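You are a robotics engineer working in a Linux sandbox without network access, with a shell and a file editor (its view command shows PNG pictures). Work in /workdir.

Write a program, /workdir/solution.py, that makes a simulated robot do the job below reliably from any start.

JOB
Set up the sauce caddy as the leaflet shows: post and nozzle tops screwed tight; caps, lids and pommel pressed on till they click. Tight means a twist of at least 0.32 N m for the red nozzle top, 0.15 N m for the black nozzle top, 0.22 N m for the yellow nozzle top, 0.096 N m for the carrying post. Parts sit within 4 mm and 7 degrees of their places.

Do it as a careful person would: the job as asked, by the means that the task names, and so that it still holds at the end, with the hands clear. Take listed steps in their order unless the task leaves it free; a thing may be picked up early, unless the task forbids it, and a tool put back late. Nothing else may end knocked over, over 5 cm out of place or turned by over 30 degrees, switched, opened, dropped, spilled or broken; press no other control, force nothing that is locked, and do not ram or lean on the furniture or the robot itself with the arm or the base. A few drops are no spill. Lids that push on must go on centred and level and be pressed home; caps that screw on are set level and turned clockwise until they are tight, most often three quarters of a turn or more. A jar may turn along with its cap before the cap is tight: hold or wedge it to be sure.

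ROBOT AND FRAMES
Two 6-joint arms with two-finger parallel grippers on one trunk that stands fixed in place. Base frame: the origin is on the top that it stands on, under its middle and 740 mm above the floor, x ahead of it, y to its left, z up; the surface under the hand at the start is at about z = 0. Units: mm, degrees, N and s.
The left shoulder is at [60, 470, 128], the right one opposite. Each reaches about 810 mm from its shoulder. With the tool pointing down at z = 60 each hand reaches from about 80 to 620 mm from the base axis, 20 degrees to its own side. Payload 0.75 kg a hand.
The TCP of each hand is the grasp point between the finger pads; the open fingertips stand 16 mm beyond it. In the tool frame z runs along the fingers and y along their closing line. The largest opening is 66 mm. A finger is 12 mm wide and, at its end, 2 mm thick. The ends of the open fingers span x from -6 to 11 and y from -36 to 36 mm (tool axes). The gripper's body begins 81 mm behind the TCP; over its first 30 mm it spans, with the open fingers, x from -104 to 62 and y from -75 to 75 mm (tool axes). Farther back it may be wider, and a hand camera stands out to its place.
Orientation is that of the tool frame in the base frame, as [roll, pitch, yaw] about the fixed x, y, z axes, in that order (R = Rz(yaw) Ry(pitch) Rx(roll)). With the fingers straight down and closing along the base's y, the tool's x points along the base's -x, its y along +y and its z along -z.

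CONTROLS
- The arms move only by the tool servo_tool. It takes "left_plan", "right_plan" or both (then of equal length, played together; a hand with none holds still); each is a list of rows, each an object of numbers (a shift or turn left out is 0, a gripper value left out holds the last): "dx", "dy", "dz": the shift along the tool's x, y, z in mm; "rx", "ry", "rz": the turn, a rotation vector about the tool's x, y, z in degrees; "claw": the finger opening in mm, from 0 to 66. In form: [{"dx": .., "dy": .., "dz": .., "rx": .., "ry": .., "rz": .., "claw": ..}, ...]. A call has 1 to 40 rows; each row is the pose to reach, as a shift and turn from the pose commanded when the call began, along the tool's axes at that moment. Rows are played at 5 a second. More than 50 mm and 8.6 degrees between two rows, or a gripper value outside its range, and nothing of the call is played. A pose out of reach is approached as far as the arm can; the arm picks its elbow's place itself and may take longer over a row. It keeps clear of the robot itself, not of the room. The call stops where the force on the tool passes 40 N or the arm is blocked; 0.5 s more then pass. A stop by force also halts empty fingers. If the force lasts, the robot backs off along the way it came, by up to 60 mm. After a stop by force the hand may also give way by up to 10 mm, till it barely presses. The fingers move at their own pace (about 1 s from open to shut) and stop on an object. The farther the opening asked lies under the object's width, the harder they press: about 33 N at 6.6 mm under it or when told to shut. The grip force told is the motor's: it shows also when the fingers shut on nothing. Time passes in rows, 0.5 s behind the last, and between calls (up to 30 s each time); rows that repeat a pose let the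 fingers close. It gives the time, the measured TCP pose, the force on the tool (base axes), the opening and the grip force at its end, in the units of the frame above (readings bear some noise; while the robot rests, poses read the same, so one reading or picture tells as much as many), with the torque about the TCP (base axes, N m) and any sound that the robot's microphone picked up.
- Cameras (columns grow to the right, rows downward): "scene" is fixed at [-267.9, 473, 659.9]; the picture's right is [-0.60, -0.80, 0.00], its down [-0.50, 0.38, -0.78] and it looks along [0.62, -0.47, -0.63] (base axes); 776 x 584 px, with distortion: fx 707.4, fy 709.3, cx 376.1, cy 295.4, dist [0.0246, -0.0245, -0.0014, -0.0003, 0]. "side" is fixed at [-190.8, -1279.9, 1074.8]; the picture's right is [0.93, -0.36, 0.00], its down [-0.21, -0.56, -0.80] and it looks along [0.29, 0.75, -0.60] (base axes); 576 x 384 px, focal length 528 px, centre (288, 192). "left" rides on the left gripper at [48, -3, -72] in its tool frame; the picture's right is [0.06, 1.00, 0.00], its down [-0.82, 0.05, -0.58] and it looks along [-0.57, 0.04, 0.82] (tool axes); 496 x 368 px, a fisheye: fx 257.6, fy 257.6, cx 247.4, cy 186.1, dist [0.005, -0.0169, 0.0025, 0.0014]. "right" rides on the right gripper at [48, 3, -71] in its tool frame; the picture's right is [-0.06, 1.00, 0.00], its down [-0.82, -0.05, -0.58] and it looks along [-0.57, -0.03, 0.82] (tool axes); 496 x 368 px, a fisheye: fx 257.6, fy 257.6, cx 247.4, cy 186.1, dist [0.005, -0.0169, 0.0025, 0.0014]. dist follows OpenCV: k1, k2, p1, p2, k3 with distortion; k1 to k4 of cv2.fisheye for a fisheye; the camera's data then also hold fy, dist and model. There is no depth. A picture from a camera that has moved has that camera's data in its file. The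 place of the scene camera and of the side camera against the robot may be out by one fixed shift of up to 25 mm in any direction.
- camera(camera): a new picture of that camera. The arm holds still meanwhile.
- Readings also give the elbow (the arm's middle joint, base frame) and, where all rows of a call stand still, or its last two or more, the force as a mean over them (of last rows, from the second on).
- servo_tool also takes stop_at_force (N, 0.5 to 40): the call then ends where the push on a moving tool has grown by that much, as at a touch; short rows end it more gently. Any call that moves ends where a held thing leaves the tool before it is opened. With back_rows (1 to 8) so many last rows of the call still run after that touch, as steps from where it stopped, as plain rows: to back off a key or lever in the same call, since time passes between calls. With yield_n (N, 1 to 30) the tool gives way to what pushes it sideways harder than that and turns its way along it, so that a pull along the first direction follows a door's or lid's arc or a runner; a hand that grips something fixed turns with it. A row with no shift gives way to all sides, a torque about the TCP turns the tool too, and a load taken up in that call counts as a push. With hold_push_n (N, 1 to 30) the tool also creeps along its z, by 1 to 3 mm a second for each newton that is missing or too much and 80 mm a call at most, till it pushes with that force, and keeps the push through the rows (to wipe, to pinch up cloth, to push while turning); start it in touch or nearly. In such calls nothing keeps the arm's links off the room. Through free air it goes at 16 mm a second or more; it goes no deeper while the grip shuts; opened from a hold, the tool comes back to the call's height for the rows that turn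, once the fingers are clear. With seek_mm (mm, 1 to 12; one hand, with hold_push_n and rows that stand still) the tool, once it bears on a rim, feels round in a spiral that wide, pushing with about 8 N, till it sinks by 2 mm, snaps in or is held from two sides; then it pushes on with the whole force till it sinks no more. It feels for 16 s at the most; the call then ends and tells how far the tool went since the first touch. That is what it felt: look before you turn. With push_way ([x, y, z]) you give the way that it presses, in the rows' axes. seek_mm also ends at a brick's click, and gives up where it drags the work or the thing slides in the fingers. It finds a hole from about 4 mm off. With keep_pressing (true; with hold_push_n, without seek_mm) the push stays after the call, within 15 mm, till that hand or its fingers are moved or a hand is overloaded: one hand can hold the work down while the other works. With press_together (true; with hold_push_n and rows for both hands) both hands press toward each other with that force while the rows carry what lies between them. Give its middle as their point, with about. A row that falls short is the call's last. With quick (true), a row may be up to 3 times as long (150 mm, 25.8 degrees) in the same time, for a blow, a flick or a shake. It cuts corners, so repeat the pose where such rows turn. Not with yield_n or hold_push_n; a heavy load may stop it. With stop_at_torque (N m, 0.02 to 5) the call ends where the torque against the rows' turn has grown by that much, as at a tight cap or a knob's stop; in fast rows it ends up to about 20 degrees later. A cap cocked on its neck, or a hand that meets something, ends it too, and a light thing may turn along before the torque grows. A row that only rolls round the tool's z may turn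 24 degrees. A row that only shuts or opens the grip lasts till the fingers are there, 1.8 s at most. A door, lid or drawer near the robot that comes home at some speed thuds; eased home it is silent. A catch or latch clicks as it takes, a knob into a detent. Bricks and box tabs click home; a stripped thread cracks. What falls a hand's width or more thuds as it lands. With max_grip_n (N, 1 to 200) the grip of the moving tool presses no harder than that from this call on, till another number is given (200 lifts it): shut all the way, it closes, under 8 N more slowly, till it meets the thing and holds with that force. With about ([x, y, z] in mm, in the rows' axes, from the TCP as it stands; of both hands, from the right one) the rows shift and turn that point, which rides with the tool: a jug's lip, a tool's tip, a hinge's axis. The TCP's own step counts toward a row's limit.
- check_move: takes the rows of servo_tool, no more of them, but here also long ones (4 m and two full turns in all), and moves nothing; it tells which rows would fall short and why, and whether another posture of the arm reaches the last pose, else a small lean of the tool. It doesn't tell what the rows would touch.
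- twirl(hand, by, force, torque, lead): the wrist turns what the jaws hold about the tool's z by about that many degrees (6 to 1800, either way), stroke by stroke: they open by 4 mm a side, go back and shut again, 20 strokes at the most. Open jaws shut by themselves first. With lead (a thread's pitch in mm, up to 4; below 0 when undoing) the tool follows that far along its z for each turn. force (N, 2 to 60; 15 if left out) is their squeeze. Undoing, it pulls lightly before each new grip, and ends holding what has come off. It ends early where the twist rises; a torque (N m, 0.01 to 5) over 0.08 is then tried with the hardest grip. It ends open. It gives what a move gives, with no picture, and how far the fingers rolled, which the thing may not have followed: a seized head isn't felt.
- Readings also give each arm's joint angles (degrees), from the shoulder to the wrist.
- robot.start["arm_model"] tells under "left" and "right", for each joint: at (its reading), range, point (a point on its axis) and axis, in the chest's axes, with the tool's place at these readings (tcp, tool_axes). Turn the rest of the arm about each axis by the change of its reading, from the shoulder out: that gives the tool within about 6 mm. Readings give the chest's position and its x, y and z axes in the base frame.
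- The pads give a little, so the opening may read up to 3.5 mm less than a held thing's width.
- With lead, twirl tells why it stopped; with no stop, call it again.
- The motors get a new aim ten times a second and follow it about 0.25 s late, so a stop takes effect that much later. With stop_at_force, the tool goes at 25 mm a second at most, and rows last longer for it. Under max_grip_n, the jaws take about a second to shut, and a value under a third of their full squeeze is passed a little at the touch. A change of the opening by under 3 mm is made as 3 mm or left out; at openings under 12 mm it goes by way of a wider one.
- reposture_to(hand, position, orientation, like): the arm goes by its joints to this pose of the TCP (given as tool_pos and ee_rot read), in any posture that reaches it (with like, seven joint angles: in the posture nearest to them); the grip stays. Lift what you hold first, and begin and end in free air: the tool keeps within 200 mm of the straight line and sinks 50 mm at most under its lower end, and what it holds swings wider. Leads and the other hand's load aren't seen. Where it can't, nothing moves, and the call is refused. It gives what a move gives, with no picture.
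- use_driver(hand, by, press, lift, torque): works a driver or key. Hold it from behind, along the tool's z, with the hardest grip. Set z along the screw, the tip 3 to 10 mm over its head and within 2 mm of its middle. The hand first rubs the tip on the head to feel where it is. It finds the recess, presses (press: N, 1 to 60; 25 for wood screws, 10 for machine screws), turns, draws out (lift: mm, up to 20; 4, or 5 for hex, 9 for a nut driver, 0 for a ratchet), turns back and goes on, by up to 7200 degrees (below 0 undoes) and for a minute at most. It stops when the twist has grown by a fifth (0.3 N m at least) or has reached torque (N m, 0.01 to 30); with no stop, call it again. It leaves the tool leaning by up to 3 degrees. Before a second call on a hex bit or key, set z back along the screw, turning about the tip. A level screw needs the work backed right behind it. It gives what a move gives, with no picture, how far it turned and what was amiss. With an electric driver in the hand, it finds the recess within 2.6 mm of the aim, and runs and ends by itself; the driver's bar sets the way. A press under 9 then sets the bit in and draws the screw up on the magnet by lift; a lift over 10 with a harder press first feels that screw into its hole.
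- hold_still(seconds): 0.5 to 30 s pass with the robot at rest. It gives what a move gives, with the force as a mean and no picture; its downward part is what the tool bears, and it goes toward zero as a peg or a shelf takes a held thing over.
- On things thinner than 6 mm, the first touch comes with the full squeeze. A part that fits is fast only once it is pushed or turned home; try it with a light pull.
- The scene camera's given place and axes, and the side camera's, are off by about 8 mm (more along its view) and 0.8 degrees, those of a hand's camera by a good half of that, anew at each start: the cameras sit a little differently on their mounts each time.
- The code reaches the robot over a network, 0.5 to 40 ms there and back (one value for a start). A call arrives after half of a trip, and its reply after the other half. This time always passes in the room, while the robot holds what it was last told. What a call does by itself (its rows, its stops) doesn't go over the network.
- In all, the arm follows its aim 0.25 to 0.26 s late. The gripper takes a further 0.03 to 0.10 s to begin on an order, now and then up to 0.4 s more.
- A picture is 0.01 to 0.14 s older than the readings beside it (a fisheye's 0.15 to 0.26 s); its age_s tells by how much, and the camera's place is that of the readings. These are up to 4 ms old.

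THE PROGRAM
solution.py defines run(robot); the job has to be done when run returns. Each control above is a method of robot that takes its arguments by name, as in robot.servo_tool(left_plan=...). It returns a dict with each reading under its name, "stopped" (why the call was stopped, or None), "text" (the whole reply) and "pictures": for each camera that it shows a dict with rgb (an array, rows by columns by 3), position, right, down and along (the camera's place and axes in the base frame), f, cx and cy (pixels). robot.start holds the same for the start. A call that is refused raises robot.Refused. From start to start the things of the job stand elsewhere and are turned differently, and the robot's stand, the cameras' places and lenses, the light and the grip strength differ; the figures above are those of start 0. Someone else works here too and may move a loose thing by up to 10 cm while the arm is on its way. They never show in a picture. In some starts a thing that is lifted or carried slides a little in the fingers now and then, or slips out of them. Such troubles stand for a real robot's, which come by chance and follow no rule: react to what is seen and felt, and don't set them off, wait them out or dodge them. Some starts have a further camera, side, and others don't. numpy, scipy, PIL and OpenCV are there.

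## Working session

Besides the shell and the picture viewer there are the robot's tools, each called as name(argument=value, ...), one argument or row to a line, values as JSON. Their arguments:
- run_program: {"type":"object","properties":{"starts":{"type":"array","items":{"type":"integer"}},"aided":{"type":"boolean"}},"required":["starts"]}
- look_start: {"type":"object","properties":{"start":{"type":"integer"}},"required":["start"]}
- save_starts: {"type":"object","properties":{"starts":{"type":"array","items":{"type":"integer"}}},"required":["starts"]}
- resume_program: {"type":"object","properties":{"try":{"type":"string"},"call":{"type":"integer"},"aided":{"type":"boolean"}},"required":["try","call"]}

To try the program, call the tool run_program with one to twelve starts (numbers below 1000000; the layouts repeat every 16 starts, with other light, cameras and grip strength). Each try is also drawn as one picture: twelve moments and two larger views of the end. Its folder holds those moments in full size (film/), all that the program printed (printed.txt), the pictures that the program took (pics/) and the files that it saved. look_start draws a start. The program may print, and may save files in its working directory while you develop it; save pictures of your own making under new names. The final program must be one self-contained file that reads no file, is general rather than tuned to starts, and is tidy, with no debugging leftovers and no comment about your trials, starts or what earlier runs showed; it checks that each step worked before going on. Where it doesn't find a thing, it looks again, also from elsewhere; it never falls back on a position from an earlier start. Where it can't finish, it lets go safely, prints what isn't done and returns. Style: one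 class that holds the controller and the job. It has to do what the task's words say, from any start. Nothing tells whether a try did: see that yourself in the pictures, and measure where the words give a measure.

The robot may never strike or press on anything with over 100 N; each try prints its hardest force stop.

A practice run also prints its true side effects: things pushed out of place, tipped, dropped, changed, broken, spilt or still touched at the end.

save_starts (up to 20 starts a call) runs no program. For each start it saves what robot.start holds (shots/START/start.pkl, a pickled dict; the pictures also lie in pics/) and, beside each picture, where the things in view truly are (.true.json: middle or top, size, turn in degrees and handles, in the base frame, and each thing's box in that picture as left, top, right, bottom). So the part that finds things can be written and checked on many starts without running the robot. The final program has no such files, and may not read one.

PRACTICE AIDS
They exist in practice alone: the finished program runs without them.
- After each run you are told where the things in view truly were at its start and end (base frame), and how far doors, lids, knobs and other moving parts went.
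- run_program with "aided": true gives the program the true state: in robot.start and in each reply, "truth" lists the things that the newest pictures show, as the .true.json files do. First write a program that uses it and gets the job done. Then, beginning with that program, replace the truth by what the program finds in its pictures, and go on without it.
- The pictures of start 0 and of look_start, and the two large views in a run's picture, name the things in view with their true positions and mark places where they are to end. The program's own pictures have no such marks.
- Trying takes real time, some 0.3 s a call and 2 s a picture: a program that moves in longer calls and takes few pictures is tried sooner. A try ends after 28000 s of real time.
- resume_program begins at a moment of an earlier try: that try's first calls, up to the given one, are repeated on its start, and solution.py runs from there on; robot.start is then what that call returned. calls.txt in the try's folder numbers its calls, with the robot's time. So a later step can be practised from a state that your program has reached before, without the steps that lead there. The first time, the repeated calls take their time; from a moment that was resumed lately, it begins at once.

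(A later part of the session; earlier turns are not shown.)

```bash
cd /workdir; cat src/c_sense.py; cat src/d_move.py
```

```text
from b_vision import *
# ---------------------------------------------------------------- the robot and its job

# An arm's model: joint offsets, sag at shoulder and elbow, flaws of the links, origin of the caddy.
MODEL_GUESS = np.r_[np.zeros(6), 0.04, 0.04, np.zeros(42), 280, -30, 0]
MODEL_SPREAD = np.r_[0.8, 0.4, 0.4, 2.5, 2, 2.5, 0.1, 0.15, np.repeat(6 * [0.55, 0.11] + [0.7, 0.2], 3),
                     200, 200, 1.5]
POSE_NOISE = np.diag(np.repeat([0.35, 0.07], 3) ** 2)


def joint_errors(model, q):
    errors = model[..., :6] + np.zeros_like(q)
    fore = np.sin(np.radians(q[..., 1] + q[..., 2]))
    errors[..., 1] += model[..., 6] * (np.sin(np.radians(q[..., 1] + 11)) + fore) / 1.5
    errors[..., 2] += model[..., 7] * fore
    return errors


def modelled(hand, q, model):
    """Where the tool truly is at these joint readings."""
    return pose(-model[..., -3:]) @ flawed(hand, q + joint_errors(model, q), model[..., 8:-3])


SAUCES = {'yellow': -40, 'black': 40, 'red': 120}
RELISHES = {'green': 120, 'orange': 40, 'blue': -40}
SPOONS = {'first': ((150, 15), (-55, -118)), 'second': ((150, 65), (0, -118)),
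          'third': ((150, 115), (55, -118))}
POST_STAND = (150, -55)
# The rings, sockets and stud on the plate, and the holders on the tray: x, y, radius, top.
FIXTURES = np.array([(50, y, 28.7, 43) for y in SAUCES.values()]
                    + [(-50, y, 29.5, 29) for y in RELISHES.values()]
                    + [(*socket, 8.5, 45) for _, socket in SPOONS.values()] + [(0, 0, 3, 27)])
HOLDERS = [(*holder, 9, 31) for holder, _ in SPOONS.values()] + [(*POST_STAND, 3, 22)]
# The feet of the arms and of the camera pole, in the base frame.
FEET = [(60, 470, 112, 75), (60, -470, 112, 75), (0, 0, 52, 100)]
POLE = np.array([(0, 0, 60), (-200, 0, 690.0)])
LEAFLET_EDGE = 235
LYING = about(EZ, np.arange(0, 360, 30.0))[..., 0]


def first(pair):
    return pair[0]


class Sense:
    def __init__(self, robot):
        self.robot, self.now = robot, robot.start
        self.arms = {hand: SimpleNamespace(model=MODEL_GUESS, told_mount=None, mount=None, mount_fits=[],
                                           view=None, sights=[], aim=self.reading(hand), adrift=True,
                                           drift=np.zeros(6), way=np.zeros(6), held=None,
                                           parked=True) for hand in SIDE}
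        self.parts = {}
        self.gains = {hand: np.ones(3) for hand in SIDE}
        self.plate, self.clicked = np.eye(4), False
        self.dice, self.whim = np.random.default_rng(0), 0.0
        self.add_part('post', 'grey', place=(0, 0, 18), holder=POST_STAND)
        for colour, y in SAUCES.items():
            self.add_part(f'{colour} bottle', colour, place=(50, y, PLATE_TOP))
        for kind, carrier in (('nozzle', 'bottle'), ('cap', 'nozzle')):
            for colour in SAUCES:
                self.add_part(f'{colour} {kind}', colour, carrier=f'{colour} {carrier}')
        for colour, y in RELISHES.items():
            self.add_part(f'{colour} pot', colour, place=(-50, y, PLATE_TOP))
        for colour in RELISHES:
            self.add_part(f'{colour} lid', colour, carrier=f'{colour} pot')
        for name, (holder, socket) in SPOONS.items():
            self.add_part(f'{name} spoon', 'grey', place=(*socket, PLATE_TOP), holder=holder)
        self.add_part('pommel', 'brown', carrier='post')

    def add_part(self, name, colour, place=None, carrier=None, holder=None):
        """Notes a part, in the leaflet's order; it belongs on a place of the plate or on a carrier.

        Post and spoons come in holders that are part of the tray.
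        """
        stand = holder and pose([*holder, TRAY_FLOOR])
        self.parts[name] = SimpleNamespace(name=name, kind=name.split()[-1], colour=colour, place=place,
                                           carrier=carrier, stand=stand, frame=stand, in_hand=None,
                                           last_seen=None, seen_close=False, missed_at=[], sure=False,
                                           placed=False, clicked=False, done=False)

    def standing_about(self, *except_for):
        """The parts whose places are known and that no hand holds."""
        return [part for part in self.parts.values() if part.frame is not None
                and part.in_hand is None and not any(part is other for other in except_for)]

    def fixtures(self):
        on_plate = FIXTURES.copy()
        on_plate[:, :2] = carry(self.plate, FIXTURES[:, :3])[:, :2]
        return np.vstack([on_plate, HOLDERS])

    # ------------------------------------------------------------ readings and calibration

    def reading(self, hand):
        rotation = Rotation.from_euler('xyz', self.now[hand + '_ee_rot'], degrees=True)
        return pose(self.now[hand + '_tool_pos'], rotation.as_matrix())

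    def joints(self, hand):
        return backward(hand, self.reading(hand))

    def gap(self, hand):
        return self.now[hand + '_finger_gap']

    def origin(self, hand):
        """Where the caddy's frame lies in the base frame, as this arm reckons."""
        return self.arms[hand].model[-3:]

    def tool(self, hand):
        return modelled(hand, self.joints(hand), self.arms[hand].model)

    def joints_for(self, hand, frames):
        """The joint readings at which the tool truly is at these poses."""
        model, frames = self.arms[hand].model, pose(self.origin(hand)) @ frames
        q = backward(hand, frames)
        q = backward(hand, frames @ inverse(flawed(hand, q, model[8:-3])) @ forward(hand, q))
        return q - joint_errors(model, q)

    def calibrate(self, hand):
        """Fits the arm's model to all camera poses that were measured so far."""
        arm = self.arms[hand]
        q, cameras, weights = (np.array(column) for column in zip(*arm.sights))
        prior = np.diag(1 / MODEL_SPREAD ** 2)
        changes = 0.001 * np.eye(len(prior) + 1, len(prior), -1)[:, None]
        for step in range(4 if len(q) < 8 else 2):
            errors = twist_between(cameras, modelled(hand, q, arm.model + changes) @ arm.mount)
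            error, slopes = errors[0], np.moveaxis(errors[1:] - errors[0], 0, -1) / 0.001
            size = np.einsum('ni,nij,nj->n', error, weights, error)
            trust = 1 / (1 + size / 12) if step or len(q) >= 8 else np.ones(len(q))
            weighted = np.swapaxes(slopes, 1, 2) @ weights * trust[:, None, None]
            pull = (weighted @ error[..., None]).sum(0)[:, 0] + prior @ (arm.model - MODEL_GUESS)
            arm.model = arm.model - np.linalg.solve((weighted @ slopes).sum(0) + prior, pull)

    def snap(self, hand):
        """A picture of a hand's camera, in the tool's frame."""
        arm = self.arms[hand]
        shot = self.robot.camera(camera=hand)['pictures'][hand]
        view = SimpleNamespace(rgb=shot['rgb'], hand=hand, gap=self.gap(hand), masks={},
                               focus=np.array([shot['f'], shot['fy']]),
                               centre=np.array([shot['cx'], shot['cy']]),
                               lens=np.append(np.flip(shot['dist']), 1))
        if arm.told_mount is None:
            axes = Rotation.from_matrix(np.array([shot['right'], shot['down'], shot['along']]).T)
            arm.told_mount = inverse(self.reading(hand)) @ pose(shot['position'], axes.as_matrix())
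        if len(arm.mount_fits) < 5:
            arm.mount_fits.append(twist_between(arm.told_mount, fit_mount(view, arm.told_mount)))
            arm.mount = nudged(arm.told_mount, np.median(arm.mount_fits, axis=0))
        view.q, view.camera = self.joints(hand), arm.mount
        rows, columns = np.indices(view.rgb.shape[:2])
        rim = np.hypot(columns - view.centre[0], rows - view.centre[1]) > 262
        rim[:2] = rim[-2:] = rim[:, :2] = rim[:, -2:] = True
        view.free = np.uint8(~rim & (silhouette(view, finger_bodies(view.gap), 2) == 0))
        arm.view = view
        return view

    def place_view(self, view):
        arm = self.arms[view.hand]
        view.tool = modelled(view.hand, view.q, arm.model)
        view.camera = view.tool @ arm.mount

    def follow_plate(self, view, usable):
        """Notes how far the caddy, with all that stands on it, has slid on the tray."""
        spread = [0.5, 0.5, 0.6, 0.1, 0.1, 0.1, 1, 1, 0.35]
        plate, _, _ = fit_camera(view, usable, search_plate(view, usable, self.plate), spread, (7, 5, 4, 3))
        for part in self.standing_about():
            if part.placed:
                part.frame = plate @ inverse(self.plate) @ part.frame
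        self.plate = plate

    def look(self, hand):
        """Takes a picture and improves the calibration with the tray and plate in it."""
        arm, view = self.arms[hand], self.snap(hand)
        self.place_view(view)
        things = [b for part in self.standing_about() for b in bodies(part)] + self.held_bodies(view)
        usable = view.free & (1 - silhouette(view, things, 3))
        if not arm.sights:
            view.camera = pose(search_tray(view)) @ view.camera
            spread, reaches, needed = [30, 30, 8, 3, 3, 3], (25, 25, 20, 20, 15, 15, 10, 10), 140
        elif len(arm.sights) < 4:
            spread, reaches, needed = [5, 5, 3, 1, 1, 1], (16, 16, 12, 10), 60
        else:
            spread, reaches, needed = [2, 2, 2, 0.5, 0.5, 0.5], (), 30
        if self.parts['post'].placed:
            self.follow_plate(view, usable)
        _, weight, view.agree = fit_camera(view, usable, self.plate, spread + [1e-3] * 3,
                                           reaches + (7, 5, 4, 3, 3))
        if view.agree >= needed:
            softened = np.linalg.solve(np.eye(6) + weight @ POSE_NOISE, weight)
            arm.sights.append((view.q, view.camera, softened))
            self.calibrate(hand)
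        self.place_view(view)
        bare = silhouette(view, [TRAY]) & usable & (1 - silhouette(view, [carry(self.plate, PLATE)], 4))
        if np.count_nonzero(bare) > 3000 and view.agree >= needed:
            tray = np.median(view.rgb[bare > 0], axis=0)
            gain = TRAY_COLOUR / tray
            if tray.max() > 245:
                gain = self.gains[hand] / self.gains[hand][2] * gain[2]
            self.gains[hand] = gain
        view.gain = self.gains[hand]
        return view

    # ------------------------------------------------------------ finding things

    def held_bodies(self, view):
        part = self.arms[view.hand].held
        return [] if part is None else bodies(part, view.tool @ part.in_hand)

    def usable(self, view, part):
        """The pixels where no other known thing hides the part or could be taken for it."""
        if part.in_hand is not None:
            alike = [b for other in self.standing_about() if other.colour == part.colour for b in bodies(other)]
            return view.free & (1 - silhouette(view, alike, 1))
        eye, hiding = view.camera[:3, 3], self.held_bodies(view)
        distance = np.inf if part.frame is None else np.linalg.norm(middle(part) - eye)
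        for other in self.standing_about(part):
            alike = other.colour == part.colour or part.colour in ('black', 'brown')
            if alike or np.linalg.norm(middle(other) - eye) < distance and other.kind != 'spoon':
                hiding += bodies(other)
        if part.colour == 'black':
            origin = self.origin(view.hand)
            hiding += [lathe((r, 0), (r, top)) + [x, y, 0] - origin for x, y, r, top in FEET]
            elbow = arm_points(view.hand, view.q)[0]
            for a, b, r in ((*POLE, 24), (shoulder(view.hand), elbow, 50),
                            (shoulder(view.hand) - 90 * EZ, shoulder(view.hand), 62),
                            (shoulder(view.hand) - [190, 0, 90], shoulder(view.hand) - 90 * EZ, 62)):
                joints = np.linspace(a, b, 4) - origin
                hiding += [np.vstack([r * BALL + c, r * BALL + d]) for c, d in zip(joints, joints[1:])]
            hiding += [lathe((6, 20), (6, top)) + [x, y, 0] for x, y, r, top in self.fixtures() if r < 10]
        return view.free & (1 - silhouette(view, hiding, 1))

    def search(self, part, views, spots, toppled=False):
        """The best resting pose for a part in these views, and how well it agrees with them."""
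        usables, found = [self.usable(view, part) for view in views], [(0.0, None)]
        spots = spots[(spots[:, 0] < TRAY[-1, 0]) | (abs(spots[:, 1]) > LEAFLET_EDGE)]
        families = [[EZ, *LYING[:6]]] if part.kind == 'cap' else [[EZ], LYING][:1 + toppled]
        for k, axes in enumerate(families):
            for frame in likely_poses(part, views, usables, spots, axes):
                score, frame = self.search_near(part, views, usables, frame, [frame[:3, 2]], 9.0)
                doubted = any(np.linalg.norm(middle(part, frame) - spot) < 15 for spot in part.missed_at)
                found.append((score - 0.08 * k - 0.2 * doubted, frame))
        return max(found, key=first)

    def search_near(self, part, views, usables, frame, axes, radius):
        """The same within a radius around a pose."""
        if part.colour == 'black':
            views = [shaded(view, bodies(part, frame), usable) for view, usable in zip(views, usables)]
        spots = middle(part, frame) + level_grid(radius, 1.5)
        rough = [best_trial(part, resting(part.kind, spots, axis), views, usables) for axis in axes]
        found = []
        for _, frame in sorted(rough, key=first)[-3:]:
            spread = [20, 20, 0.35, 0.01, 0.01, 30 if abs(frame[2, 2]) < 0.7 else 0.01]
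            frame, share = fit_part(part, frame, views, usables, spread)
            found.append(((agreement(part, frame, views, usables) + share) / 2, frame))
        return max(found, key=first)
from c_sense import *


def box_points(low, high, step=14.0):
    """Points on the faces of a box."""
    axes = [np.linspace(a, b, int(np.ceil((b - a) / step)) + 1) for a, b in zip(low, high)]
    points = np.array(np.meshgrid(*axes)).reshape(3, -1).T
    return points[((points == low) | (points == high)).any(1)]


PAD = np.array([0.5, 0, 10.5])
GRIP_WIDTH = {'post': 18, 'bottle': 48, 'nozzle': 40, 'cap': 14, 'pot': 49, 'lid': 57, 'spoon': 8,
              'pommel': 38}
# The +y finger with the jaws shut, in sections: z, x from and to, y from and to.
FINGER = [(16.5, -2, 8, 0, 2), (11, -4, 9, 0.5, 4.5), (5, -6, 11, 1, 7), (-3, -9, 12, 2, 10.5),
          (-12, -12, 14, 3, 14.5), (-22, -16, 16, 4, 19), (-33, -20, 19, 5, 23),
          (-44, -24, 22, 6, 27), (-55, -28, 30, 7, 30), (-67, -30, 30, 7, 31), (-81, -30, 30, 7, 31)]
FINGER_POINTS = np.array([(x, y, z) for z, x0, x1, y0, y1 in FINGER[:-1]
                          for x in np.linspace(x0, x1, 3 + (z < -20)) for y in (y0, y1)])
HAND_BOXES = np.array([[(-28, -75, -110), (30, 75, -81)], [(38, -16, -92), (62, 16, -62)],
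                       [(-104, -23, -135), (-58, 23, -85)], [(-58, -20, -140), (-28, 20, -110)],
                       [(-34, -38, -170), (36, 38, -110)]])
HAND_POINTS = np.vstack([box_points(*box, step) for box, step in zip(HAND_BOXES, (14, 14, 16, 20, 20))])
< truncated lines 276-319 >
...[3, 6], axis=1)

    def clearance(self, hand, q, gap, load=None, ignore=()):
        """Least distance between the arm, at each row of joint readings, and all else.

        load is a part and its pose in the tool frame; it counts as a piece of the arm.
        """
        arm = self.arms[hand]
        origin = self.origin(hand)
        elbow, wrist, _ = arm_points(hand, q + joint_errors(arm.model, q))
        local = self.hand_points(gap)
        if load is not None:
            local = np.vstack([local, carry(load[1], skin(load[0].kind, 14, 4))])
            ignore = (*ignore, load[0])
        points = carry(modelled(hand, q, arm.model), local)
        fore = wrist[:, None] + (elbow - wrist)[:, None] * np.linspace(0, 1, 9)[:, None] - origin
        points = np.concatenate([points, fore], 1)
        radii = np.float32(np.append(np.zeros(len(local)), [42, 42, 36, 33, 33, 36, 40, 45, 50]))
        x, y, z = np.ascontiguousarray(np.moveaxis(points, -1, 0), np.float32)
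        shelf = np.maximum(np.maximum(148 - x, y + 90), abs(z - 425) - 12)
        leaflet = np.maximum(np.maximum(178 + 0.445 * z - 0.89 * x, abs(y) - LEAFLET_EDGE), z - 285)
        outside = np.maximum(np.maximum(TRAY[0, 0] - x, x - TRAY[-1, 0]),
                             np.maximum(TRAY[0, 1] - y, y - TRAY[-1, 1]))
        rim = 1.8 + np.hypot(np.maximum(abs(outside + 2.5) - 2.5, 0), np.maximum(z - 11, 0))
        floor = z - floor_at(points) + np.append(10 * (local[:, 2] > -20), np.zeros(9))
        least = (np.min([shelf, leaflet, rim, floor, 390 - x], axis=0) - radii).min(1)

        a, b, radius = self.solids(hand, ignore)
        low, high = (np.stack([f(c, axis=1) for c in (x, y, z)], -1)[:, None] for f in (np.min, np.max))
        row, k = np.nonzero(((high > np.minimum(a, b) - radius - 45)
                             & (low < np.maximum(a, b) + radius + 45)).all(-1))
        apart = [c[row] - a[k, i, None] for i, c in enumerate((x, y, z))]
        along = sum(c * unit(b - a)[k, i, None] for i, c in enumerate(apart))
        side = np.sqrt(abs(sum(c * c for c in apart) - along ** 2)) - radius[k]
        end = np.maximum(-along, along - np.linalg.norm(b - a, axis=1)[k, None])
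        away = np.where(np.minimum(side, end) > 0, np.sqrt(side ** 2 + end ** 2), np.maximum(side, end))
        np.minimum.at(least, row, (away - radii).min(1))

        other = OTHER[hand]
        elbow, wrist, axes = arm_points(other, self.joints_for(other, self.rest_pose(other)))
        few = np.r_[0:len(local):4, -9:0]
        for a, b, radius in ((*POLE, 27), (elbow, wrist, 45), (wrist, wrist + 200 * axes[:, 2], 45),
                             (wrist + 85 * axes[:, 2], wrist + 90 * axes[:, 2], 110)):
            away = rod_distance(points[:, few] + origin, a, b) - radius - radii[few]
            least = np.minimum(least, away.min(1))
        return least

    def load(self, hand):
        part = self.arms[hand].held
        return None if part is None else (part, part.in_hand)

    def stretch(self, hand, a, b, step=8.0):
        """Joint readings from a to b, so dense that nothing on the hand skips more than step."""
        size = abs(b - a) @ np.radians([500, 500, 400, 150, 250, 110]) * 0.7
        return np.linspace(a, b, int(size / step) + 2)

    def route(self, hand, start, goal, gap, margin, patience, random_nodes=0):
        """Corners of a clear path through joint space, or None."""
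        load = self.load(hand)
        ends = self.clearance(hand, np.array([start, goal]), gap, load)
        ends_at = forward(hand, np.array([start, goal]))

        def clear(a, b):
            q = self.stretch(hand, a, b)
            apart = np.linalg.norm(forward(hand, q)[:, None, :3, 3] - ends_at[:, :3, 3], axis=-1)
            wanted = np.minimum(margin, (ends - 1.5 + 0.15 * apart).min(1))
            return all((self.clearance(hand, q[k], gap, load) >= wanted[k]).all()
                       for k in (slice(None, None, 6), slice(None)))

        def drawn_back(q):
            frame = forward(hand, q)
            inward = unit((shoulder(hand) - frame[:3, 3]) * [1, 1, 0])
            shifts = [up * EZ + back * inward for up in (25, 55, 90, 140, 200)
                      for back in (0, 25, 60, 110, 170)]
            shifts += [-far * frame[:3, 2] for far in (40, 90)]
            shifts += [far * frame[:3, 0] * [1, 1, 0] for far in (-70, -30, 30, 70)]
            trials = np.vstack([backward(hand, pose(np.array(shifts)) @ frame),
                                self.dice.normal(q, [6, 8, 8, 12, 12, 25], (random_nodes, 6))])
            trials = trials[joint_room(trials) > 0]
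            return trials[self.clearance(hand, trials, gap, load) > margin] if len(trials) else trials

        if clear(start, goal):
            return [goal]
        home = self.joints_for(hand, self.rest_pose(hand))
        nodes = np.vstack([start, goal, drawn_back(start), drawn_back(goal), home,
                           np.append(home[:5], start[5]), np.append(home[:5], goal[5])])
        costs = (abs(nodes[:, None] - nodes) * [1.5, 1.5, 1, 1, 1, 1]).max(-1) + 12
        checked = {(0, 1): False}
        costs[0, 1] = np.inf
        for _ in range(patience):
            total, before = dijkstra(np.where(np.isinf(costs), 0, costs), indices=0,
                                     return_predecessors=True)
            if np.isinf(total[1]):
                break
            chain = [1]
            while chain[0] != 0:
                chain.insert(0, before[chain[0]])
            for edge in zip(chain, chain[1:]):
                if edge not in checked:
                    checked[edge] = clear(*nodes[list(edge)])
                if not checked[edge]:
                    costs[edge] = np.inf
                    costs[[node for node in edge if node > 1]] += 4
                    break
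            else:
                return list(nodes[chain[1:]])
        return None

    def within_reach(self, hand, tools):
        """The poses, leaned a little about the pads where else the elbow would be nearly straight."""
        pads, axes = (tools @ pose(PAD))[..., :3, 3], tools[..., :3, :3]
        back = (200 + PAD[2]) * axes[..., 2]
        arm = pads - back + self.origin(hand) - shoulder(hand)
        lever = np.cross(back, unit(arm))
        excess = np.maximum(np.linalg.norm(arm, axis=-1) - 595, 0)
        lean = np.minimum(np.degrees(excess / (np.linalg.norm(lever, axis=-1) + 1)), 6)
        return pose(pads, about(unit(lever), lean) @ axes) @ pose(-PAD)

    def rest_pose(self, hand):
        return pose(np.array([235, 300 * SIDE[hand], 290]) - self.origin(hand), DOWN)

    # ------------------------------------------------------------ moving

    def call(self, tool, **arguments):
        try:
            self.now = getattr(self.robot, tool)(**arguments)
        except self.robot.Refused as refusal:
            raise Trouble(f'a move was refused: {refusal}') from None
        self.clicked |= any(word in str(self.now.get('heard')) for word in ('click', 'snap'))
        return self.now

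    def anchor(self, hand):
        """Makes the robot's commanded pose known again, in free air."""
        self.arms[hand].aim, self.arms[hand].adrift = self.reading(hand), False
        with contextlib.suppress(Trouble):
            self.call('reposture_to', hand=hand,
                      position=[float(v) for v in self.now[hand + '_tool_pos']],
                      orientation=[float(v) for v in self.now[hand + '_ee_rot']])

    def send(self, hand, aims, claw=None, **options):
        """Plays commanded poses; tells whether all of them were played."""
        arm, poses = self.arms[hand], [self.arms[hand].aim]
        for aim in aims:
            twist = twist_between(poses[-1], aim)
            count = int(max(np.linalg.norm(twist[:3]) / 48, np.linalg.norm(twist[3:]) / 8.0)) + 1
            poses += list(nudged(poses[-1], np.arange(1, count + 1)[:, None] / count * twist))
        poses = np.array(poses[1:])
        while len(poses):
            rows = twist_between(np.eye(4), inverse(arm.aim) @ poses[:40])
            jumps = np.linalg.norm(np.diff(rows[:, 3:], axis=0), axis=1)
            rows = rows[:1 + np.append(jumps > 8.55, True).argmax()]
            plan = [dict(zip(('dx', 'dy', 'dz', 'rx', 'ry', 'rz'), map(float, row))) for row in rows]
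            if claw is not None:
                plan[0]['claw'] = float(np.clip(claw, 0, OPEN))
            reply = self.call('servo_tool', **{hand + '_plan': plan}, **options)
            arm.aim, poses = poses[len(rows) - 1], poses[len(rows):]
            short = reply['stopped'] or 'out of reach' in reply['text']
            if short:
                arm.aim, arm.adrift = self.reading(hand), True
            self.check_gap(hand)
            if short:
                return False
        return True

    def check_gap(self, hand):
        arm, part = self.arms[hand], self.arms[hand].held
        if part is not None and self.gap(hand) < GRIP_WIDTH[part.kind] / 2:
            arm.held, part.frame, part.in_hand = None, self.tool(hand) @ part.in_hand, None
            raise Trouble(f'the {part.name} has slipped out')

    def follow(self, hand, path, rest=0, free=True, strain=0.0, **options):
        """Leads the joints through these readings, with an aim ahead to beat their friction.

        In free air it learns from where they end how far off their aim is just now.
        """
        arm, aims = self.arms[hand], []
        start = held = self.joints(hand)
        way, run = arm.way * [0, 0.8, 0.8, 0, 0, 0], np.zeros(6)
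        for q in path:
            step = np.where(abs(q - held) > 0.02, q - held, 0)
            run = np.where(step * run < 0, 0, run) + step
            way, held = np.where(run, np.sign(run), way), held + step
            sag, friction = joint_play(q)
            way = np.where(abs(strain) > 0.3 * friction, np.sign(strain), way)
            aims.append(forward(hand, q + sag + arm.drift + way * friction + strain))
        played, arm.way = self.send(hand, aims + aims[-1:] * rest, **options), np.sign(way)
        if played and free and not self.bears(hand):
            lead, moved = backward(hand, arm.aim) - self.joints(hand) - sag, self.joints(hand) - start
            arm.drift = np.where((moved * way > 0.05) | (abs(run) > 0.8),
                                 lead - np.sign(way) * friction,
                                 np.clip(arm.drift, lead - friction, lead + friction))
        return played

    def travel(self, hand, goal, claw=None, rest=1):
        """Takes the tool to a pose by a path that is clear of everything."""
        arm, other = self.arms[hand], self.arms[OTHER[hand]]
        if not other.parked:
            self.park(OTHER[hand])
        arm.parked = False
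        if arm.adrift:
            self.anchor(hand)
        arm.drift = 0.6 * arm.drift
        here, there = self.joints(hand), self.joints_for(hand, goal)
        gap = max(self.gap(hand), claw or 0)
        routes = (self.route(hand, here, there, gap, *care)
                  for care in ((14, 40), (8, 80), (3, 200), (2, 400, 60)))
        corners = joint_room(there) > -1 and next(filter(None, routes), None)
        if not corners:
            raise Trouble('no clear way for the arm')
        path = []
        for a, b in zip([here] + corners, corners):
            whole = forward(hand, np.linspace(a, b, 9))
            steps = 8 * twist_between(whole[:-1], whole[1:])
            count = max(np.linalg.norm(steps[:, :3], axis=1).max() / 34,
                        np.linalg.norm(steps[:, 3:], axis=1).max() / 6.2, abs(b - a).max() / 9)
            path += list(a + (b - a) * eased(int(count) + 1)[:, None])
        if not self.follow(hand, path, claw=claw, rest=rest):
            raise Trouble('the arm was stopped on its way')

    def park(self, hand):
        self.travel(hand, self.rest_pose(hand), rest=0)
        self.arms[hand].parked = True

    def slide(self, hand, goal, step=12.0, **options):
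        """Takes the tool toward a pose in a straight line, as far as the arm reaches."""
        here = self.tool(hand)
        twist = twist_between(here, goal)
        count = int(max(np.linalg.norm(twist[:3]) / step, np.linalg.norm(twist[3:]) / 5)) + 1
        path = self.joints_for(hand, self.within_reach(hand, nudged(here, eased(count)[:, None] * twist)))
        path = path[:np.append(joint_room(path) > -4, False).argmin()]
        return len(path) > 0 and self.follow(hand, path, **options)

    def miss(self, hand, goal, point=10 * EZ):
        """How far a point that rides with the tool is from where the goal would have it."""
        return carry(self.tool(hand), point[None])[0] - carry(goal, point[None])[0]

    def bears(self, hand):
        """Whether the tool is pushed upward by more than the joints' friction explains."""
        return self.now[hand + '_force'][2] > 10.5

    def settle(self, hand, goal, point=10 * EZ, within=(0.5, 0.5, 0.8), tries=8):
        """Corrects the tool till that point is where the goal has it, or over what is in the way."""
        for _ in range(tries):
            miss = self.miss(hand, goal, point)
            if self.bears(hand) and miss[2] < 6:
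                goal = raised(goal, max(miss[2], 0) + 1.5)
            elif (abs(miss) < within).all():
                break
            self.slide(hand, goal)

    def claw(self, hand, opening, rows=2, **options):
        self.send(hand, [self.arms[hand].aim] * rows, claw=opening, **options)
        return self.gap(hand)

    def roll(self, hand, by, step=20.0, rest=0, **options):
        """Turns the last joint alone, clockwise as seen along the tool; tells if it got there."""
        arm = self.arms[hand]
        count = int(np.ceil(abs(by) / step))
        rows = [{'rz': float(by * min(k + 1, count) / count)} for k in range(count + rest)]
        stopped = self.call('servo_tool', **{hand + '_plan': rows}, **options)['stopped']
        arm.aim = self.reading(hand) if stopped else arm.aim @ pose(rotation=about(EZ, by))
        return not stopped

    def rolled(self, hand):
        """The last joint's angle, clockwise as seen along the tool."""
        return -SIDE[hand] * self.joints(hand)[5]

    def bear(self, hand, goal, force, point=PAD, **options):
        """Strains the joints so that the tool, if it is held at the goal, exerts this force."""
        q, model, spot = self.joints_for(hand, goal), self.arms[hand].model, pose(point)
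        here = modelled(hand, q, model) @ spot
        levers = twist_between(here, modelled(hand, q + 0.01 * np.eye(6), model) @ spot) / 0.01
        strain = np.degrees(levers[:, :3] @ force) / 1000 / STIFFNESS
        return self.follow(hand, [q], free=False, strain=strain, **options)

    def twist(self, hand):
        """The torque with which the wrist turns clockwise."""
        return -float(self.reading(hand)[:3, 2] @ self.now[hand + '_moment'])
```

```bash
cd /workdir; cat src/e_job.py; sed -n 20,66p src/d_move.py
```

```text
from d_move import *

GRIP_HEIGHT = {'post': 108, 'bottle': 76, 'nozzle': 8, 'cap': 10.5, 'pot': 34, 'lid': 7.5,
               'spoon': 54, 'pommel': 22.5}
LYING_GRIP = {'post': 85, 'bottle': 60, 'nozzle': 8, 'cap': 11, 'pot': 24, 'lid': 6, 'spoon': 50,
              'pommel': 22.5}
YAWS = np.arange(0, 360, 15.0)
SPOON_YAWS = np.arange(60, 121, 3.0)  # the fingers close across the flat of the bowl
LEANS = [(lean, lean) for lean in (0, 12, -12, 24, -24, 36, -36, 48, -48)]
TIPPING = [(43, -37), (-37, 43)]
# Where each camera looks to find the loose things: x, y and the way it faces.
SURVEY = {'left': [(60, 400, 70), (130, 230, 0), (40, 130, -80), (-30, 320, -170), (-170, 260, -170)],
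          'right': [(80, -280, 0), (40, -110, 80), (-30, -300, 170), (-190, -260, 170)]}
IN_HOLDER = [0.7, 0.7, 0.3, 0.3, 0.3, 0.1]  # how far a part may shift and turn there
NO_WAY = SimpleNamespace(cost=np.inf)


def cost(way):
    return way.cost


def opening_for(kind):
    return min(OPEN, GRIP_WIDTH[kind] + 22.0)


def approach_to(part):
    """From where, in the tool's frame, the open fingers close in on a part."""
    if part.kind == 'post' and part.frame[2, 2] > 0.7:
        return pose(34 * EX)
    return pose(-(50 if part.kind == 'bottle' else 38) * EZ)


def heading(vector):
    return np.degrees(np.arctan2(vector[1], vector[0]))


class Handle(Move):
    # ------------------------------------------------------------ looking round

    def rate(self, hand, tools, gap, load=None, ignore=()):
        """A cost for each tool pose: high near limits and things, infinite where it won't do."""
        q = self.joints_for(hand, tools)
        room = joint_room(q)
        costs = np.full(len(q), np.inf)
        if (room > 0).any():
            space = self.clearance(hand, q[room > 0], gap, load, ignore)
            costs[room > 0] = np.where(space > 2, 40 * np.maximum(0, 1 - space / 12) ** 2, np.inf)
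        stretched = (np.maximum(0, 55 - q[:, 2]) / 10) ** 2
        return costs + 12 * np.maximum(0, 1 - room / 12) + stretched

    def effort(self, hand, tools):
        moves = abs(self.joints_for(hand, tools) - self.joints(hand)).max(-1)
        return moves / 40 + self.arms[hand].parked

    def viewpoint(self, target, distance, hands=tuple(SIDE), yaw=None, slant=8, extra=0.0):
        """A hand and a pose from which its camera looks at the target, so far from the vertical."""
        yaws, leans = (a.ravel() for a in np.meshgrid(YAWS, (0, -12, 12, 24, 36)))
        axes, off = facing(yaws, leans), np.clip(slant - leans, 12, 45)
        best = NO_WAY
        for hand in hands:
            seen_at = self.arms[hand].mount[:3, 3] + distance * about(EY, -off)[..., 2]
            tools = pose(target - (axes @ seen_at[..., None])[..., 0], axes)
            costs = self.rate(hand, tools, OPEN, self.load(hand))
            costs += abs(leans + off - slant) / 6 + abs(leans) / 30 + self.effort(hand, tools) / 3
            costs += extra + self.whim * self.dice.random(len(costs))
            if yaw is not None:
                costs += abs((yaws - yaw + 180) % 360 - 180) / 8
            best = min(best, SimpleNamespace(cost=costs.min(), hand=hand, tool=tools[costs.argmin()]),
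                       key=cost)
        return best

    def look_from(self, way):
        if np.isinf(way.cost):
            raise Trouble('there is no place to look from')
        self.travel(way.hand, way.tool, claw=OPEN)
        return self.look(way.hand)

    def overview(self, hand):
        """Pictures of all the table on a hand's side."""
        stray = 10 * self.whim * self.dice.uniform(-1, 1, (len(SURVEY[hand]), 3)) * [1, 1, 0]
        return [self.look_from(self.viewpoint([x, y, 0] + shift, 385 - 6 * self.whim, [hand], yaw))
                for (x, y, yaw), shift in zip(SURVEY[hand], stray)]

    def table_spots(self, hand):
        spots = np.mgrid[-380:290:4.0, -560:620:4.0, 0:1].reshape(3, -1).T
        return spots[(spots[:, 1] * SIDE[hand] > -60)
                     & (spots[:, 0] + self.origin(hand)[0] > -110)]

    def survey(self):
        """Calibrates both arms on the tray and finds the loose parts."""
        views = {}
        for hand in SIDE:
            self.anchor(hand)
            self.slide(hand, pose([min(0, 225 - self.reading(hand)[0, 3]), 0, 0]) @ self.tool(hand), 35)
        for hand, side in SIDE.items():
            start = np.array([230, 200 * side, 330]) - self.origin(hand)
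            self.travel(hand, pose(start, DOWN), claw=OPEN)
            views[hand] = [self.look(hand)] + self.overview(hand)
            self.park(hand)
            for view in views[hand]:
                self.place_view(view)
        for part in self.parts.values():
            if part.frame is None:
                hand = 'left' if part.colour in SAUCES else 'right'
                score, frame = self.search(part, views[hand], self.table_spots(hand))
                part.frame = frame if score > 0.4 else None

    def find(self, part):
        """Looks for a part round where it was last seen, and then all over the table."""
        if part.stand is not None:
            view = self.look_from(self.viewpoint(middle(part, part.stand), 200, slant=50))
            if self.best_fit(part, view, [part.stand], IN_HOLDER)[0] > 0.25:
                part.frame = part.stand
                return
        if part.frame is not None:
            part.last_seen = middle(part) * [1, 1, 0]
        part.frame, part.sure, part.seen_close = None, False, False
        if part.last_seen is not None:
            centre, views, yaw = part.last_seen, [], None
            for distance, enough in ((330, 0.7), (270, 0.5)):
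                views.append(self.look_from(self.viewpoint(centre, distance, yaw=yaw, slant=20)))
                score, frame = self.search(part, views, centre + level_grid(170, 4.0), True)
                if score > enough:
                    part.frame = frame
                    return
                yaw = heading(views[0].tool[:3, 0])
        for hand in sorted(SIDE, key=lambda h: (h == 'left') != (part.colour in SAUCES)):
            score, frame = self.search(part, self.overview(hand), self.table_spots(hand), True)
            if score > 0.45:
                part.frame = frame
                return
        raise Trouble(f'the {part.name} is nowhere to be seen')

    def best_fit(self, part, view, frames, spread, axes=np.eye(3), pivot=None):
        """Fits the part's outline from each of these poses; gives the best score and its pose."""
        usable, found = self.usable(view, part), []
        if part.colour == 'black':
            view = shaded(view, bodies(part, frames[0]), usable)
        for k, frame in enumerate(frames):
            frame, score = fit_part(part, frame, [view], [usable], spread, axes, (8, 6, 4, 3, 3), pivot)
            if part.colour != 'grey':
                score = (score + agreement(part, frame, [view], [usable])) / 2
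            found.append((score - 0.03 * (k > 0), frame))
        return max(found, key=first)

    def refit(self, part, view, radius=12.0):
        """Corrects where a loose part is from a near view; tells whether it points as it did.

        In the nearest views, those with a small radius, the hand's shadow may half hide it.
        """
        axis = part.frame[:3, 2]
        if part.colour == 'grey':
            score, frame = self.best_fit(part, view, [part.frame], IN_HOLDER)
        else:
            axes = [axis] if abs(axis[2]) > 0.7 else about(EZ, np.arange(-30, 31, 15)) @ axis
            if part.kind == 'cap' and radius > 8:
                axes = [EZ, *about(EZ, YAWS[:12])[..., 0]]
            score, frame = self.search_near(part, [view], [self.usable(view, part)], part.frame,
                                            axes, radius)
            if score < 0.45:
                if not part.seen_close:
                    part.missed_at.append(middle(part))
                elif radius < 8 and score > 0.2:
                    return True
                raise Trouble(f'the {part.name} is not where it was')
            part.seen_close = True
        if part.kind == 'cap':
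            outward, squareness, light = near_end(frame, view, self.usable(view, part))
            clear = score > 0.55 and squareness > 0.55 and not 0.68 < light < 0.82
            part.sure = clear or part.sure and abs(axis @ frame[:3, 2]) > 0.75
            if frame[:3, 2] @ (outward * (light - 0.75) if clear else axis) < 0:
                frame = frame @ pose(HEIGHT['cap'] * EZ, DOWN)
        part.frame = pose(frame[:3, 3], swing(axis, frame[:3, 2]) @ part.frame[:3, :3])
        part.score = score
        return axis @ frame[:3, 2] > 0.9

    def inspect(self, cap):
        """Looks at the ends of a tip cap, to learn which of them is open."""
        for tried in range(3):
            axis = cap.frame[:3, 2]
            if cap.sure:
                return
            if abs(axis[2]) > 0.7:
                yaws, slant = [None if tried == 0 else 120 * tried], 22
            else:
                yaws, slant = [heading(axis), heading(-axis)], 52
            ways = [min((self.viewpoint(middle(cap), distance, yaw=yaw, slant=slant, extra=distance / 12)
                         for distance in (135, 170, 215)), key=cost) for yaw in yaws]
            ways = sorted((way for way in ways if way.cost < 45), key=cost)
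            if ways:
                self.refit(cap, self.look_from(ways[tried % len(ways)]), 15)

    def check_hold(self, hand, view):
        """Measures how the held part lies in the fingers; a spoon shows too faintly for that."""
        part = self.arms[hand].held
        pads, grip = view.tool @ pose(PAD), pose(-PAD) @ part.in_hand

        def fitted(frames, turning):
            return self.best_fit(part, view, frames, [0.6, 0.3, 0.6, 0.6 * turning, turning, 0.1],
                                 pads[:3, :3], inverse(grip)[:3, 3])

        def rough(tilts):
            x, z, tilt = (a.ravel() for a in np.meshgrid(np.arange(-6, 6.1), np.arange(-4, 12), tilts))
            trials = pads @ pose(np.stack([x, 0 * x, z], -1), about(EY, tilt)) @ grip
            return best_trial(part, trials, [view], [self.usable(view, part)], 0.008 * abs(tilt))[1]

        if part.kind == 'spoon':
            return
        if part.kind == 'post':
            score, frame = fitted([pads @ pose(down * EZ, about(EY, tilt)) @ grip
                                   for down in (0, 4, 8) for tilt in (0, -2, 2, -5, 5)], 0.5)
        else:
            guesses = [pads @ pose(shift) @ grip for shift in (0 * EZ, -4 * EX, 4 * EX, 4 * EZ - 2 * EX)]
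            score, frame = fitted([*guesses, *raised(guesses[0], [-4, -8]), rough([0])], 0.04)
            tilted = fitted([rough([-12, -8, -4, 4, 8, 12])], 0.5)
            if tilted[0] > max(score + 0.12, 0.6):
                score, frame = tilted
        if score > 0.45:
            part.in_hand = inverse(view.tool) @ frame
        return score

    # ------------------------------------------------------------ taking and setting down

    def plan(self, part, place, leans, judge=None):
        """The cheapest way to take a part and set it down on a place.

        leans are those of the tool, in pairs for taking and setting down. judge gives a cost
        to each way that the part's axis may then point.
        """
        best, axis = NO_WAY, part.frame[:3, 2]
        approach = approach_to(part)
        below = self.parts.get(part.carrier) if place[2] > PLATE_TOP else None
        keeps_its_turn = part.kind == 'spoon' and axis[2] > 0.7
        turns = SPOON_YAWS if keeps_its_turn else YAWS
        families = [turns] if abs(axis[2]) > 0.7 else [[heading(axis) + k] for k in (0, 180)]
        styles = [(False, 0), (True, 0)]  # whether the grip is a snug one, and its tilt about the part
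        if part.kind == 'cap' and len(families) > 1:
            styles += [(True, 14), (True, -14)]
            families += [[heading(axis) + k] for k in (90, 270) if leans is not TIPPING]
        height = GRIP_HEIGHT[part.kind] if axis[2] > 0.7 else LYING_GRIP[part.kind]
        floor = np.vstack(bodies(part))[:, 2].min()

        def room(hand, tools, width, gap, rise, ignore):
            costs = np.zeros(len(tools))
            for poses, opening in ((tools, gap), (tools @ approach, gap), (tools, width),
                                   (raised(tools, rise), width)):
                fine = np.isfinite(costs)
                costs[fine] = np.maximum(costs[fine], self.rate(hand, poses[fine], opening, ignore=ignore))
            return costs

        for (snug, tilt), (lean, lean_there), hand, yaws in itertools.product(styles, leans, SIDE, families):
            stray = self.dice.uniform(-6, 6) * (self.whim > 0 and snug)
            takes = pose(part.frame[:3, 3] + height * axis, about(axis, tilt) @ facing(yaws, lean + stray))
            takes = takes @ pose(-PAD - 2 * snug * EZ)
            by_its_ends = abs(takes[0, :3, 1] @ axis) > 0.7
            width = (HEIGHT if by_its_ends else GRIP_WIDTH)[part.kind]
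            gap = min(width + 9, OPEN) if snug else opening_for(part.kind)
            takes = raised(takes, max(0, floor + 1.5 - carry(takes[0], self.hand_points(gap))[:, 2].min()))
            grips, axes = inverse(part.frame) @ takes, facing(turns, lean_there + stray)
            turned = axes @ grips[0, :3, :3].T
            liked = np.full(len(turns), abs(lean - 3) / 5 + 8 * by_its_ends + 12 * snug + abs(tilt) / 3)
            liked += self.whim * self.dice.random() + (0 if judge is None else judge(turned[:, :, 2]))
            if liked.min() >= best.cost:
                continue
            lowest = (np.vstack(BODIES[part.kind]) @ turned[0, 2]).min()
            feet = place - lowest * EZ - HEIGHT[part.kind] / 2 * turned[:, :, 2] * [1, 1, 0]
            puts = pose(feet, turned) @ grips[0]
            take = room(hand, takes, width, gap, 28, [part]) + self.effort(hand, takes)
            if take.min() + liked.min() >= best.cost:
                continue
            take += self.whim * self.dice.random(len(take))
            put = room(hand, puts, width, opening_for(part.kind), 40, [part, below])
            rolls = [self.joints_for(hand, tools)[:, 5] for tools in (takes, puts)]
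            costs = (take[:, None] + put + liked
                     + abs(rolls[0][:, None] - rolls[1]) / 60)
            if keeps_its_turn:
                costs = np.where(np.eye(len(turns)), costs + abs(turns - 90) / 4, np.inf)
            i, j = np.unravel_index(costs.argmin(), costs.shape)
            if costs[i, j] < best.cost:
                best = SimpleNamespace(cost=costs[i, j], hand=hand, grip=grips[i], gap=gap,
                                       goal=puts[j] @ inverse(grips[i]))
        return best

    def towers(self):
        """The places of the tall parts on the caddy."""
        return carry(self.plate, np.array([part.place for part in self.parts.values()
                                           if part.kind in ('post', 'bottle')]))

    def free_spots(self, part, middle_y, count=4):
        """Level places near that y of the base with room for the part and a hand."""
        origin = self.origin('left')
        spots = np.mgrid[100:420:15.0, -330:331:15.0, 0:1].reshape(3, -1).T - origin * [1, 1, 0]
        size = max(RADIUS[part.kind], 0 if part.frame[2, 2] > 0.7 else HEIGHT[part.kind] / 2)
        floors = floor_at(spots[:, None] + (size + 14) * CIRCLE)
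        spots[:, 2] = floors[:, 0]
        things = [(*fixture[:2], fixture[2] + fixture[3] / 2) for fixture in self.fixtures()]
        things += [(x - origin[0], y - origin[1], r + top / 2) for x, y, r, top in FEET]
        things += [(*middle(other)[:2], RADIUS[other.kind] + middle(other)[2])
                   for other in self.standing_about(part)]
        things = np.array(things + [(x, y, 100) for x, y, _ in self.towers()])
        room = (np.linalg.norm(spots[:, None, :2] - things[:, :2], axis=-1) - things[:, 2]).min(1) - size
        merit = np.minimum(room, 70) - 0.3 * np.hypot(*(spots + origin - [170, middle_y, 0])[:, :2].T)
        merit[(np.ptp(floors, axis=1) > 0) | (room < 12)] = -np.inf
        best = []
        while len(best) < count and merit.max() > -np.inf:
            best.append(spots[merit.argmax()])
            merit[np.linalg.norm(spots - best[-1], axis=1) < 50] = -np.inf
        return best

    def hand_over(self, part, place, leans):
        """The cheapest way to set an upright part down where it can better be taken from."""
        best, frame = NO_WAY, part.frame
        for spot in self.free_spots(part, 0):
            way = self.plan(part, spot, LEANS)
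            if way.cost < best.cost:
                part.frame = way.goal
                way.cost += self.plan(part, place, leans).cost
                part.frame = frame
                best = min(best, way, key=cost)
        return best

    def righting(self, part):
        """The next move that brings a part that lies, or stands on its head, nearer to upright."""
        side = np.sign(middle(part)[1] + self.origin('left')[1])
        spots = self.free_spots(part, 0, 3) + self.free_spots(part, 150 * side, 2)

        def upward(axes):
            return np.where(axes[:, 2] > 0.9, 0, np.inf)

        def easy_to_tip(spot):
            grips = [pose(spot + RADIUS[part.kind] * EZ, facing(YAWS + 180 * (lean > 0), lean)) @ pose(-PAD)
                     for lean, _ in TIPPING]
            costs = np.array([self.rate(hand, tools, opening_for(part.kind), ignore=[part])
                              + 4 * (k > 0) for hand in SIDE for k, tools in enumerate(grips)])
            costs = np.max([np.roll(costs, k, 1) for k in (-1, 0, 1)], axis=0).min(0)
            return lambda axes: np.where(abs(axes[:, 2]) < 0.4,
                                         costs[np.round(heading(axes.T) / 15).astype(int)], np.inf)

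        lies = abs(part.frame[2, 2]) < 0.7
        ways = [self.plan(part, spot, TIPPING, judge=upward) for spot in spots if lies]
        if min(ways + [NO_WAY], key=cost).cost > 16:
            for spot in spots:
                ways.append(self.plan(part, spot, LEANS if lies else TIPPING, judge=easy_to_tip(spot)))
                if np.isfinite(ways[-1].cost):
                    ways[-1].cost += 14
        return min(ways + [NO_WAY], key=cost)

    def grip(self, hand, part):
        """Shuts the fingers on a part, which draws it into their middle."""
        centre = pose(HEIGHT[part.kind] / 2 * EZ)
        gap = self.claw(hand, 0, max_grip_n=200)
        grip = pose(-PAD) @ inverse(self.tool(hand)) @ part.frame
        by_its_ends = abs(grip[1, 2]) > 0.7
        width = (HEIGHT if by_its_ends else GRIP_WIDTH)[part.kind]
        if self.now['stopped'] or not -4.5 < gap - width < 2.5:
            raise Trouble(f'the fingers missed the {part.name}')
        square = unit(grip[:3, 2] * ([0, 1, 0] if by_its_ends else [1, 0, 1]))
        grip = pose(rotation=swing(grip[:3, 2], square)) @ grip @ centre
        grip[1, 3] = 0
        self.arms[hand].held, part.in_hand = part, pose(PAD) @ grip @ inverse(centre)

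    def take(self, part, way):
        """Picks a part up; tells False, and leaves it, if it has turned meanwhile."""
        hand, grip, approach = way.hand, way.grip, approach_to(part)
        self.travel(hand, part.frame @ grip @ approach, claw=way.gap)
        if not self.refit(part, self.look(hand)):
            return False
        self.settle(hand, part.frame @ grip @ approach, within=(3, 3, 8), tries=2)
        self.slide(hand, raised(part.frame @ grip, 1.5))
        self.settle(hand, raised(part.frame @ grip, 1.5), within=(1.5, 1.5, 2.5), tries=2)
        if not self.refit(part, self.look(hand), 6):
            self.slide(hand, self.tool(hand) @ approach)
            return False
        self.settle(hand, part.frame @ grip, within=(0.9, 0.9, 1.5), tries=4)
        self.grip(hand, part)
        self.slide(hand, raised(self.tool(hand), 30), 8)
        return True

    def let_go(self, hand, frame):
        """Opens the fingers on the held part, which is then thought to be at frame."""
        arm, part = self.arms[hand], self.arms[hand].held
        self.bear(hand, self.tool(hand), 0 * EZ, claw=opening_for(part.kind), rest=3)
        arm.held, part.in_hand, part.frame = None, None, frame

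    def release(self, hand, frame):
        """Lets go and draws back."""
        part = self.arms[hand].held
        self.let_go(hand, frame)
        self.slide(hand, self.tool(hand) @ approach_to(part), rest=1)

    def lower(self, hand, tool, heights, step=5):
        """Lowers the held part from height to height over a pose of the tool, till it is held up.

        Gives how far its foot then is from where that pose would have it.
        """
        for height in heights:
            self.slide(hand, raised(tool, height), step, free=False, rest=1)
            miss = self.miss(hand, tool, self.arms[hand].held.in_hand[:3, 3])
            if miss[2] > height + 3:
                break
        return miss

    def set_down(self, hand, tool):
        """Sets the held part on the floor under a pose of the tool."""
        part = self.arms[hand].held
        self.travel(hand, raised(tool, 22))
        self.check_hold(hand, self.look(hand))
        corners = np.vstack(bodies(part, tool @ part.in_hand))
        lowest = min(corners[:, 2].min(), carry(tool, FINGER_POINTS)[:, 2].min() - 1)
        self.slide(hand, raised(tool, floor_at(corners.mean(0)) - lowest - 1), 8, free=False)
        frame = self.tool(hand) @ part.in_hand
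        axis = np.sign(frame[2, 2]) * EZ if abs(frame[2, 2]) > 0.7 else unit(frame[:3, 2] * [1, 1, 0])
        self.release(hand, resting(part.kind, middle(part, frame), axis))
        self.refit(part, self.look(hand))

    def shift(self, part, way):
        if self.take(part, way):
            self.set_down(way.hand, way.goal @ way.grip)

    def fetch(self, part, place, leans):
        """Takes a part so that it can be set on its place; gives the hand and the part's goal."""
        for _ in range(9):
            if part.kind == 'cap':
                self.inspect(part)
            if part.frame[2, 2] > 0.7:
                way = self.plan(part, place, leans)
                direct = way.cost < 12 or part.stand is not None
                detour = way if direct else self.hand_over(part, place, leans)
                if way.cost < detour.cost + 4:
                    if self.take(part, way):
                        return way.hand, way.goal
                    continue
            else:
                detour = self.righting(part)
            if np.isinf(detour.cost):
                break
            self.shift(part, detour)
        raise Trouble(f'there is no way to take the {part.name}')

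    def prepare(self, part):
        """Stands a low part upright, away from where post and bottles will bar the way to it."""
        for _ in range(4):
            if part.kind == 'cap':
                self.inspect(part)
            cramped = level_distance(self.towers(), middle(part)).min() < 105
            if part.frame[2, 2] < 0.7:
                ways = [self.righting(part)]
            else:
                ways = [self.plan(part, spot, LEANS) for spot in self.free_spots(part, 60) if cramped]
            way = min(ways + [NO_WAY], key=cost)
            if way.cost > (90 if cramped else 35):
                return
            self.shift(part, way)
HAND_BOXES = np.array([[(-28, -75, -110), (30, 75, -81)], [(38, -16, -92), (62, 16, -62)],
                       [(-104, -23, -135), (-58, 23, -85)], [(-58, -20, -140), (-28, 20, -110)],
                       [(-34, -38, -170), (36, 38, -110)]])
HAND_POINTS = np.vstack([box_points(*box, step) for box, step in zip(HAND_BOXES, (14, 14, 16, 20, 20))])
# The foot of the left arm as the robot keeps clear of it: x, y, radius, top.
ARM_FOOT = np.array([(60, 470, 114, 88), (60, 470, 82, 175), (-10, 470, 106, 120), (-80, 470, 106, 100)])
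STIFFNESS = np.array([0.75, 5.0, 4.4, 0.18, 0.65, 0.18])  # N m a degree


def rod_distance(points, a, b):
    share = np.clip((points - a) @ (b - a) / ((b - a) @ (b - a)), 0, 1)
    return np.linalg.norm(points - a - share[..., None] * (b - a), axis=-1)


def eased(count):
    share = np.arange(1, count + 1) / count
    return 0.55 * share + 0.45 * share ** 2 * (3 - 2 * share)


def joint_play(q):
    """By how much the joints sag under their aim, and by how much friction holds them back."""
    upper = np.radians(q[1])
    out = (59.55 * np.cos(upper) + 300 * np.sin(upper) + 300 * np.sin(upper + np.radians(q[2]))) / 100
    return (np.array([0, 0.05 - 0.23 * out, -0.45, 0, 0, 0]),
            np.array([0.12, 0.1 + 0.13 * out, 0.36, 0.14, 0.18, 0.12]))


class Trouble(Exception):
    """A step went wrong in a way that a new attempt may mend."""


class Move(Sense):
    # ------------------------------------------------------------ clearance

    def hand_points(self, gap):
        finger = FINGER_POINTS + gap / 2 * EY
        return np.vstack([finger, finger * [1, -1, 1], HAND_POINTS])

    def solids(self, hand, ignore):
        """The things that stand about, as cylinders: the middles of both ends, and the radius."""
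        origin = self.origin(hand)
        posts = np.vstack([FEET, ARM_FOOT * [1, SIDE[hand], 1, 1]]) - [*origin[:2], 0, 0]
        rows = [(x, y, 0, x, y, top, r) for x, y, r, top in np.vstack([posts, self.fixtures()])]
        for part in self.standing_about(*ignore):
            axis, foot = part.frame[:3, 2], part.frame[:3, 3]
            rows += [(*foot + piece[0][1] * axis, *foot + piece[-1][1] * axis, max(piece)[0])
                     for piece in PROFILES[part.kind]]
```

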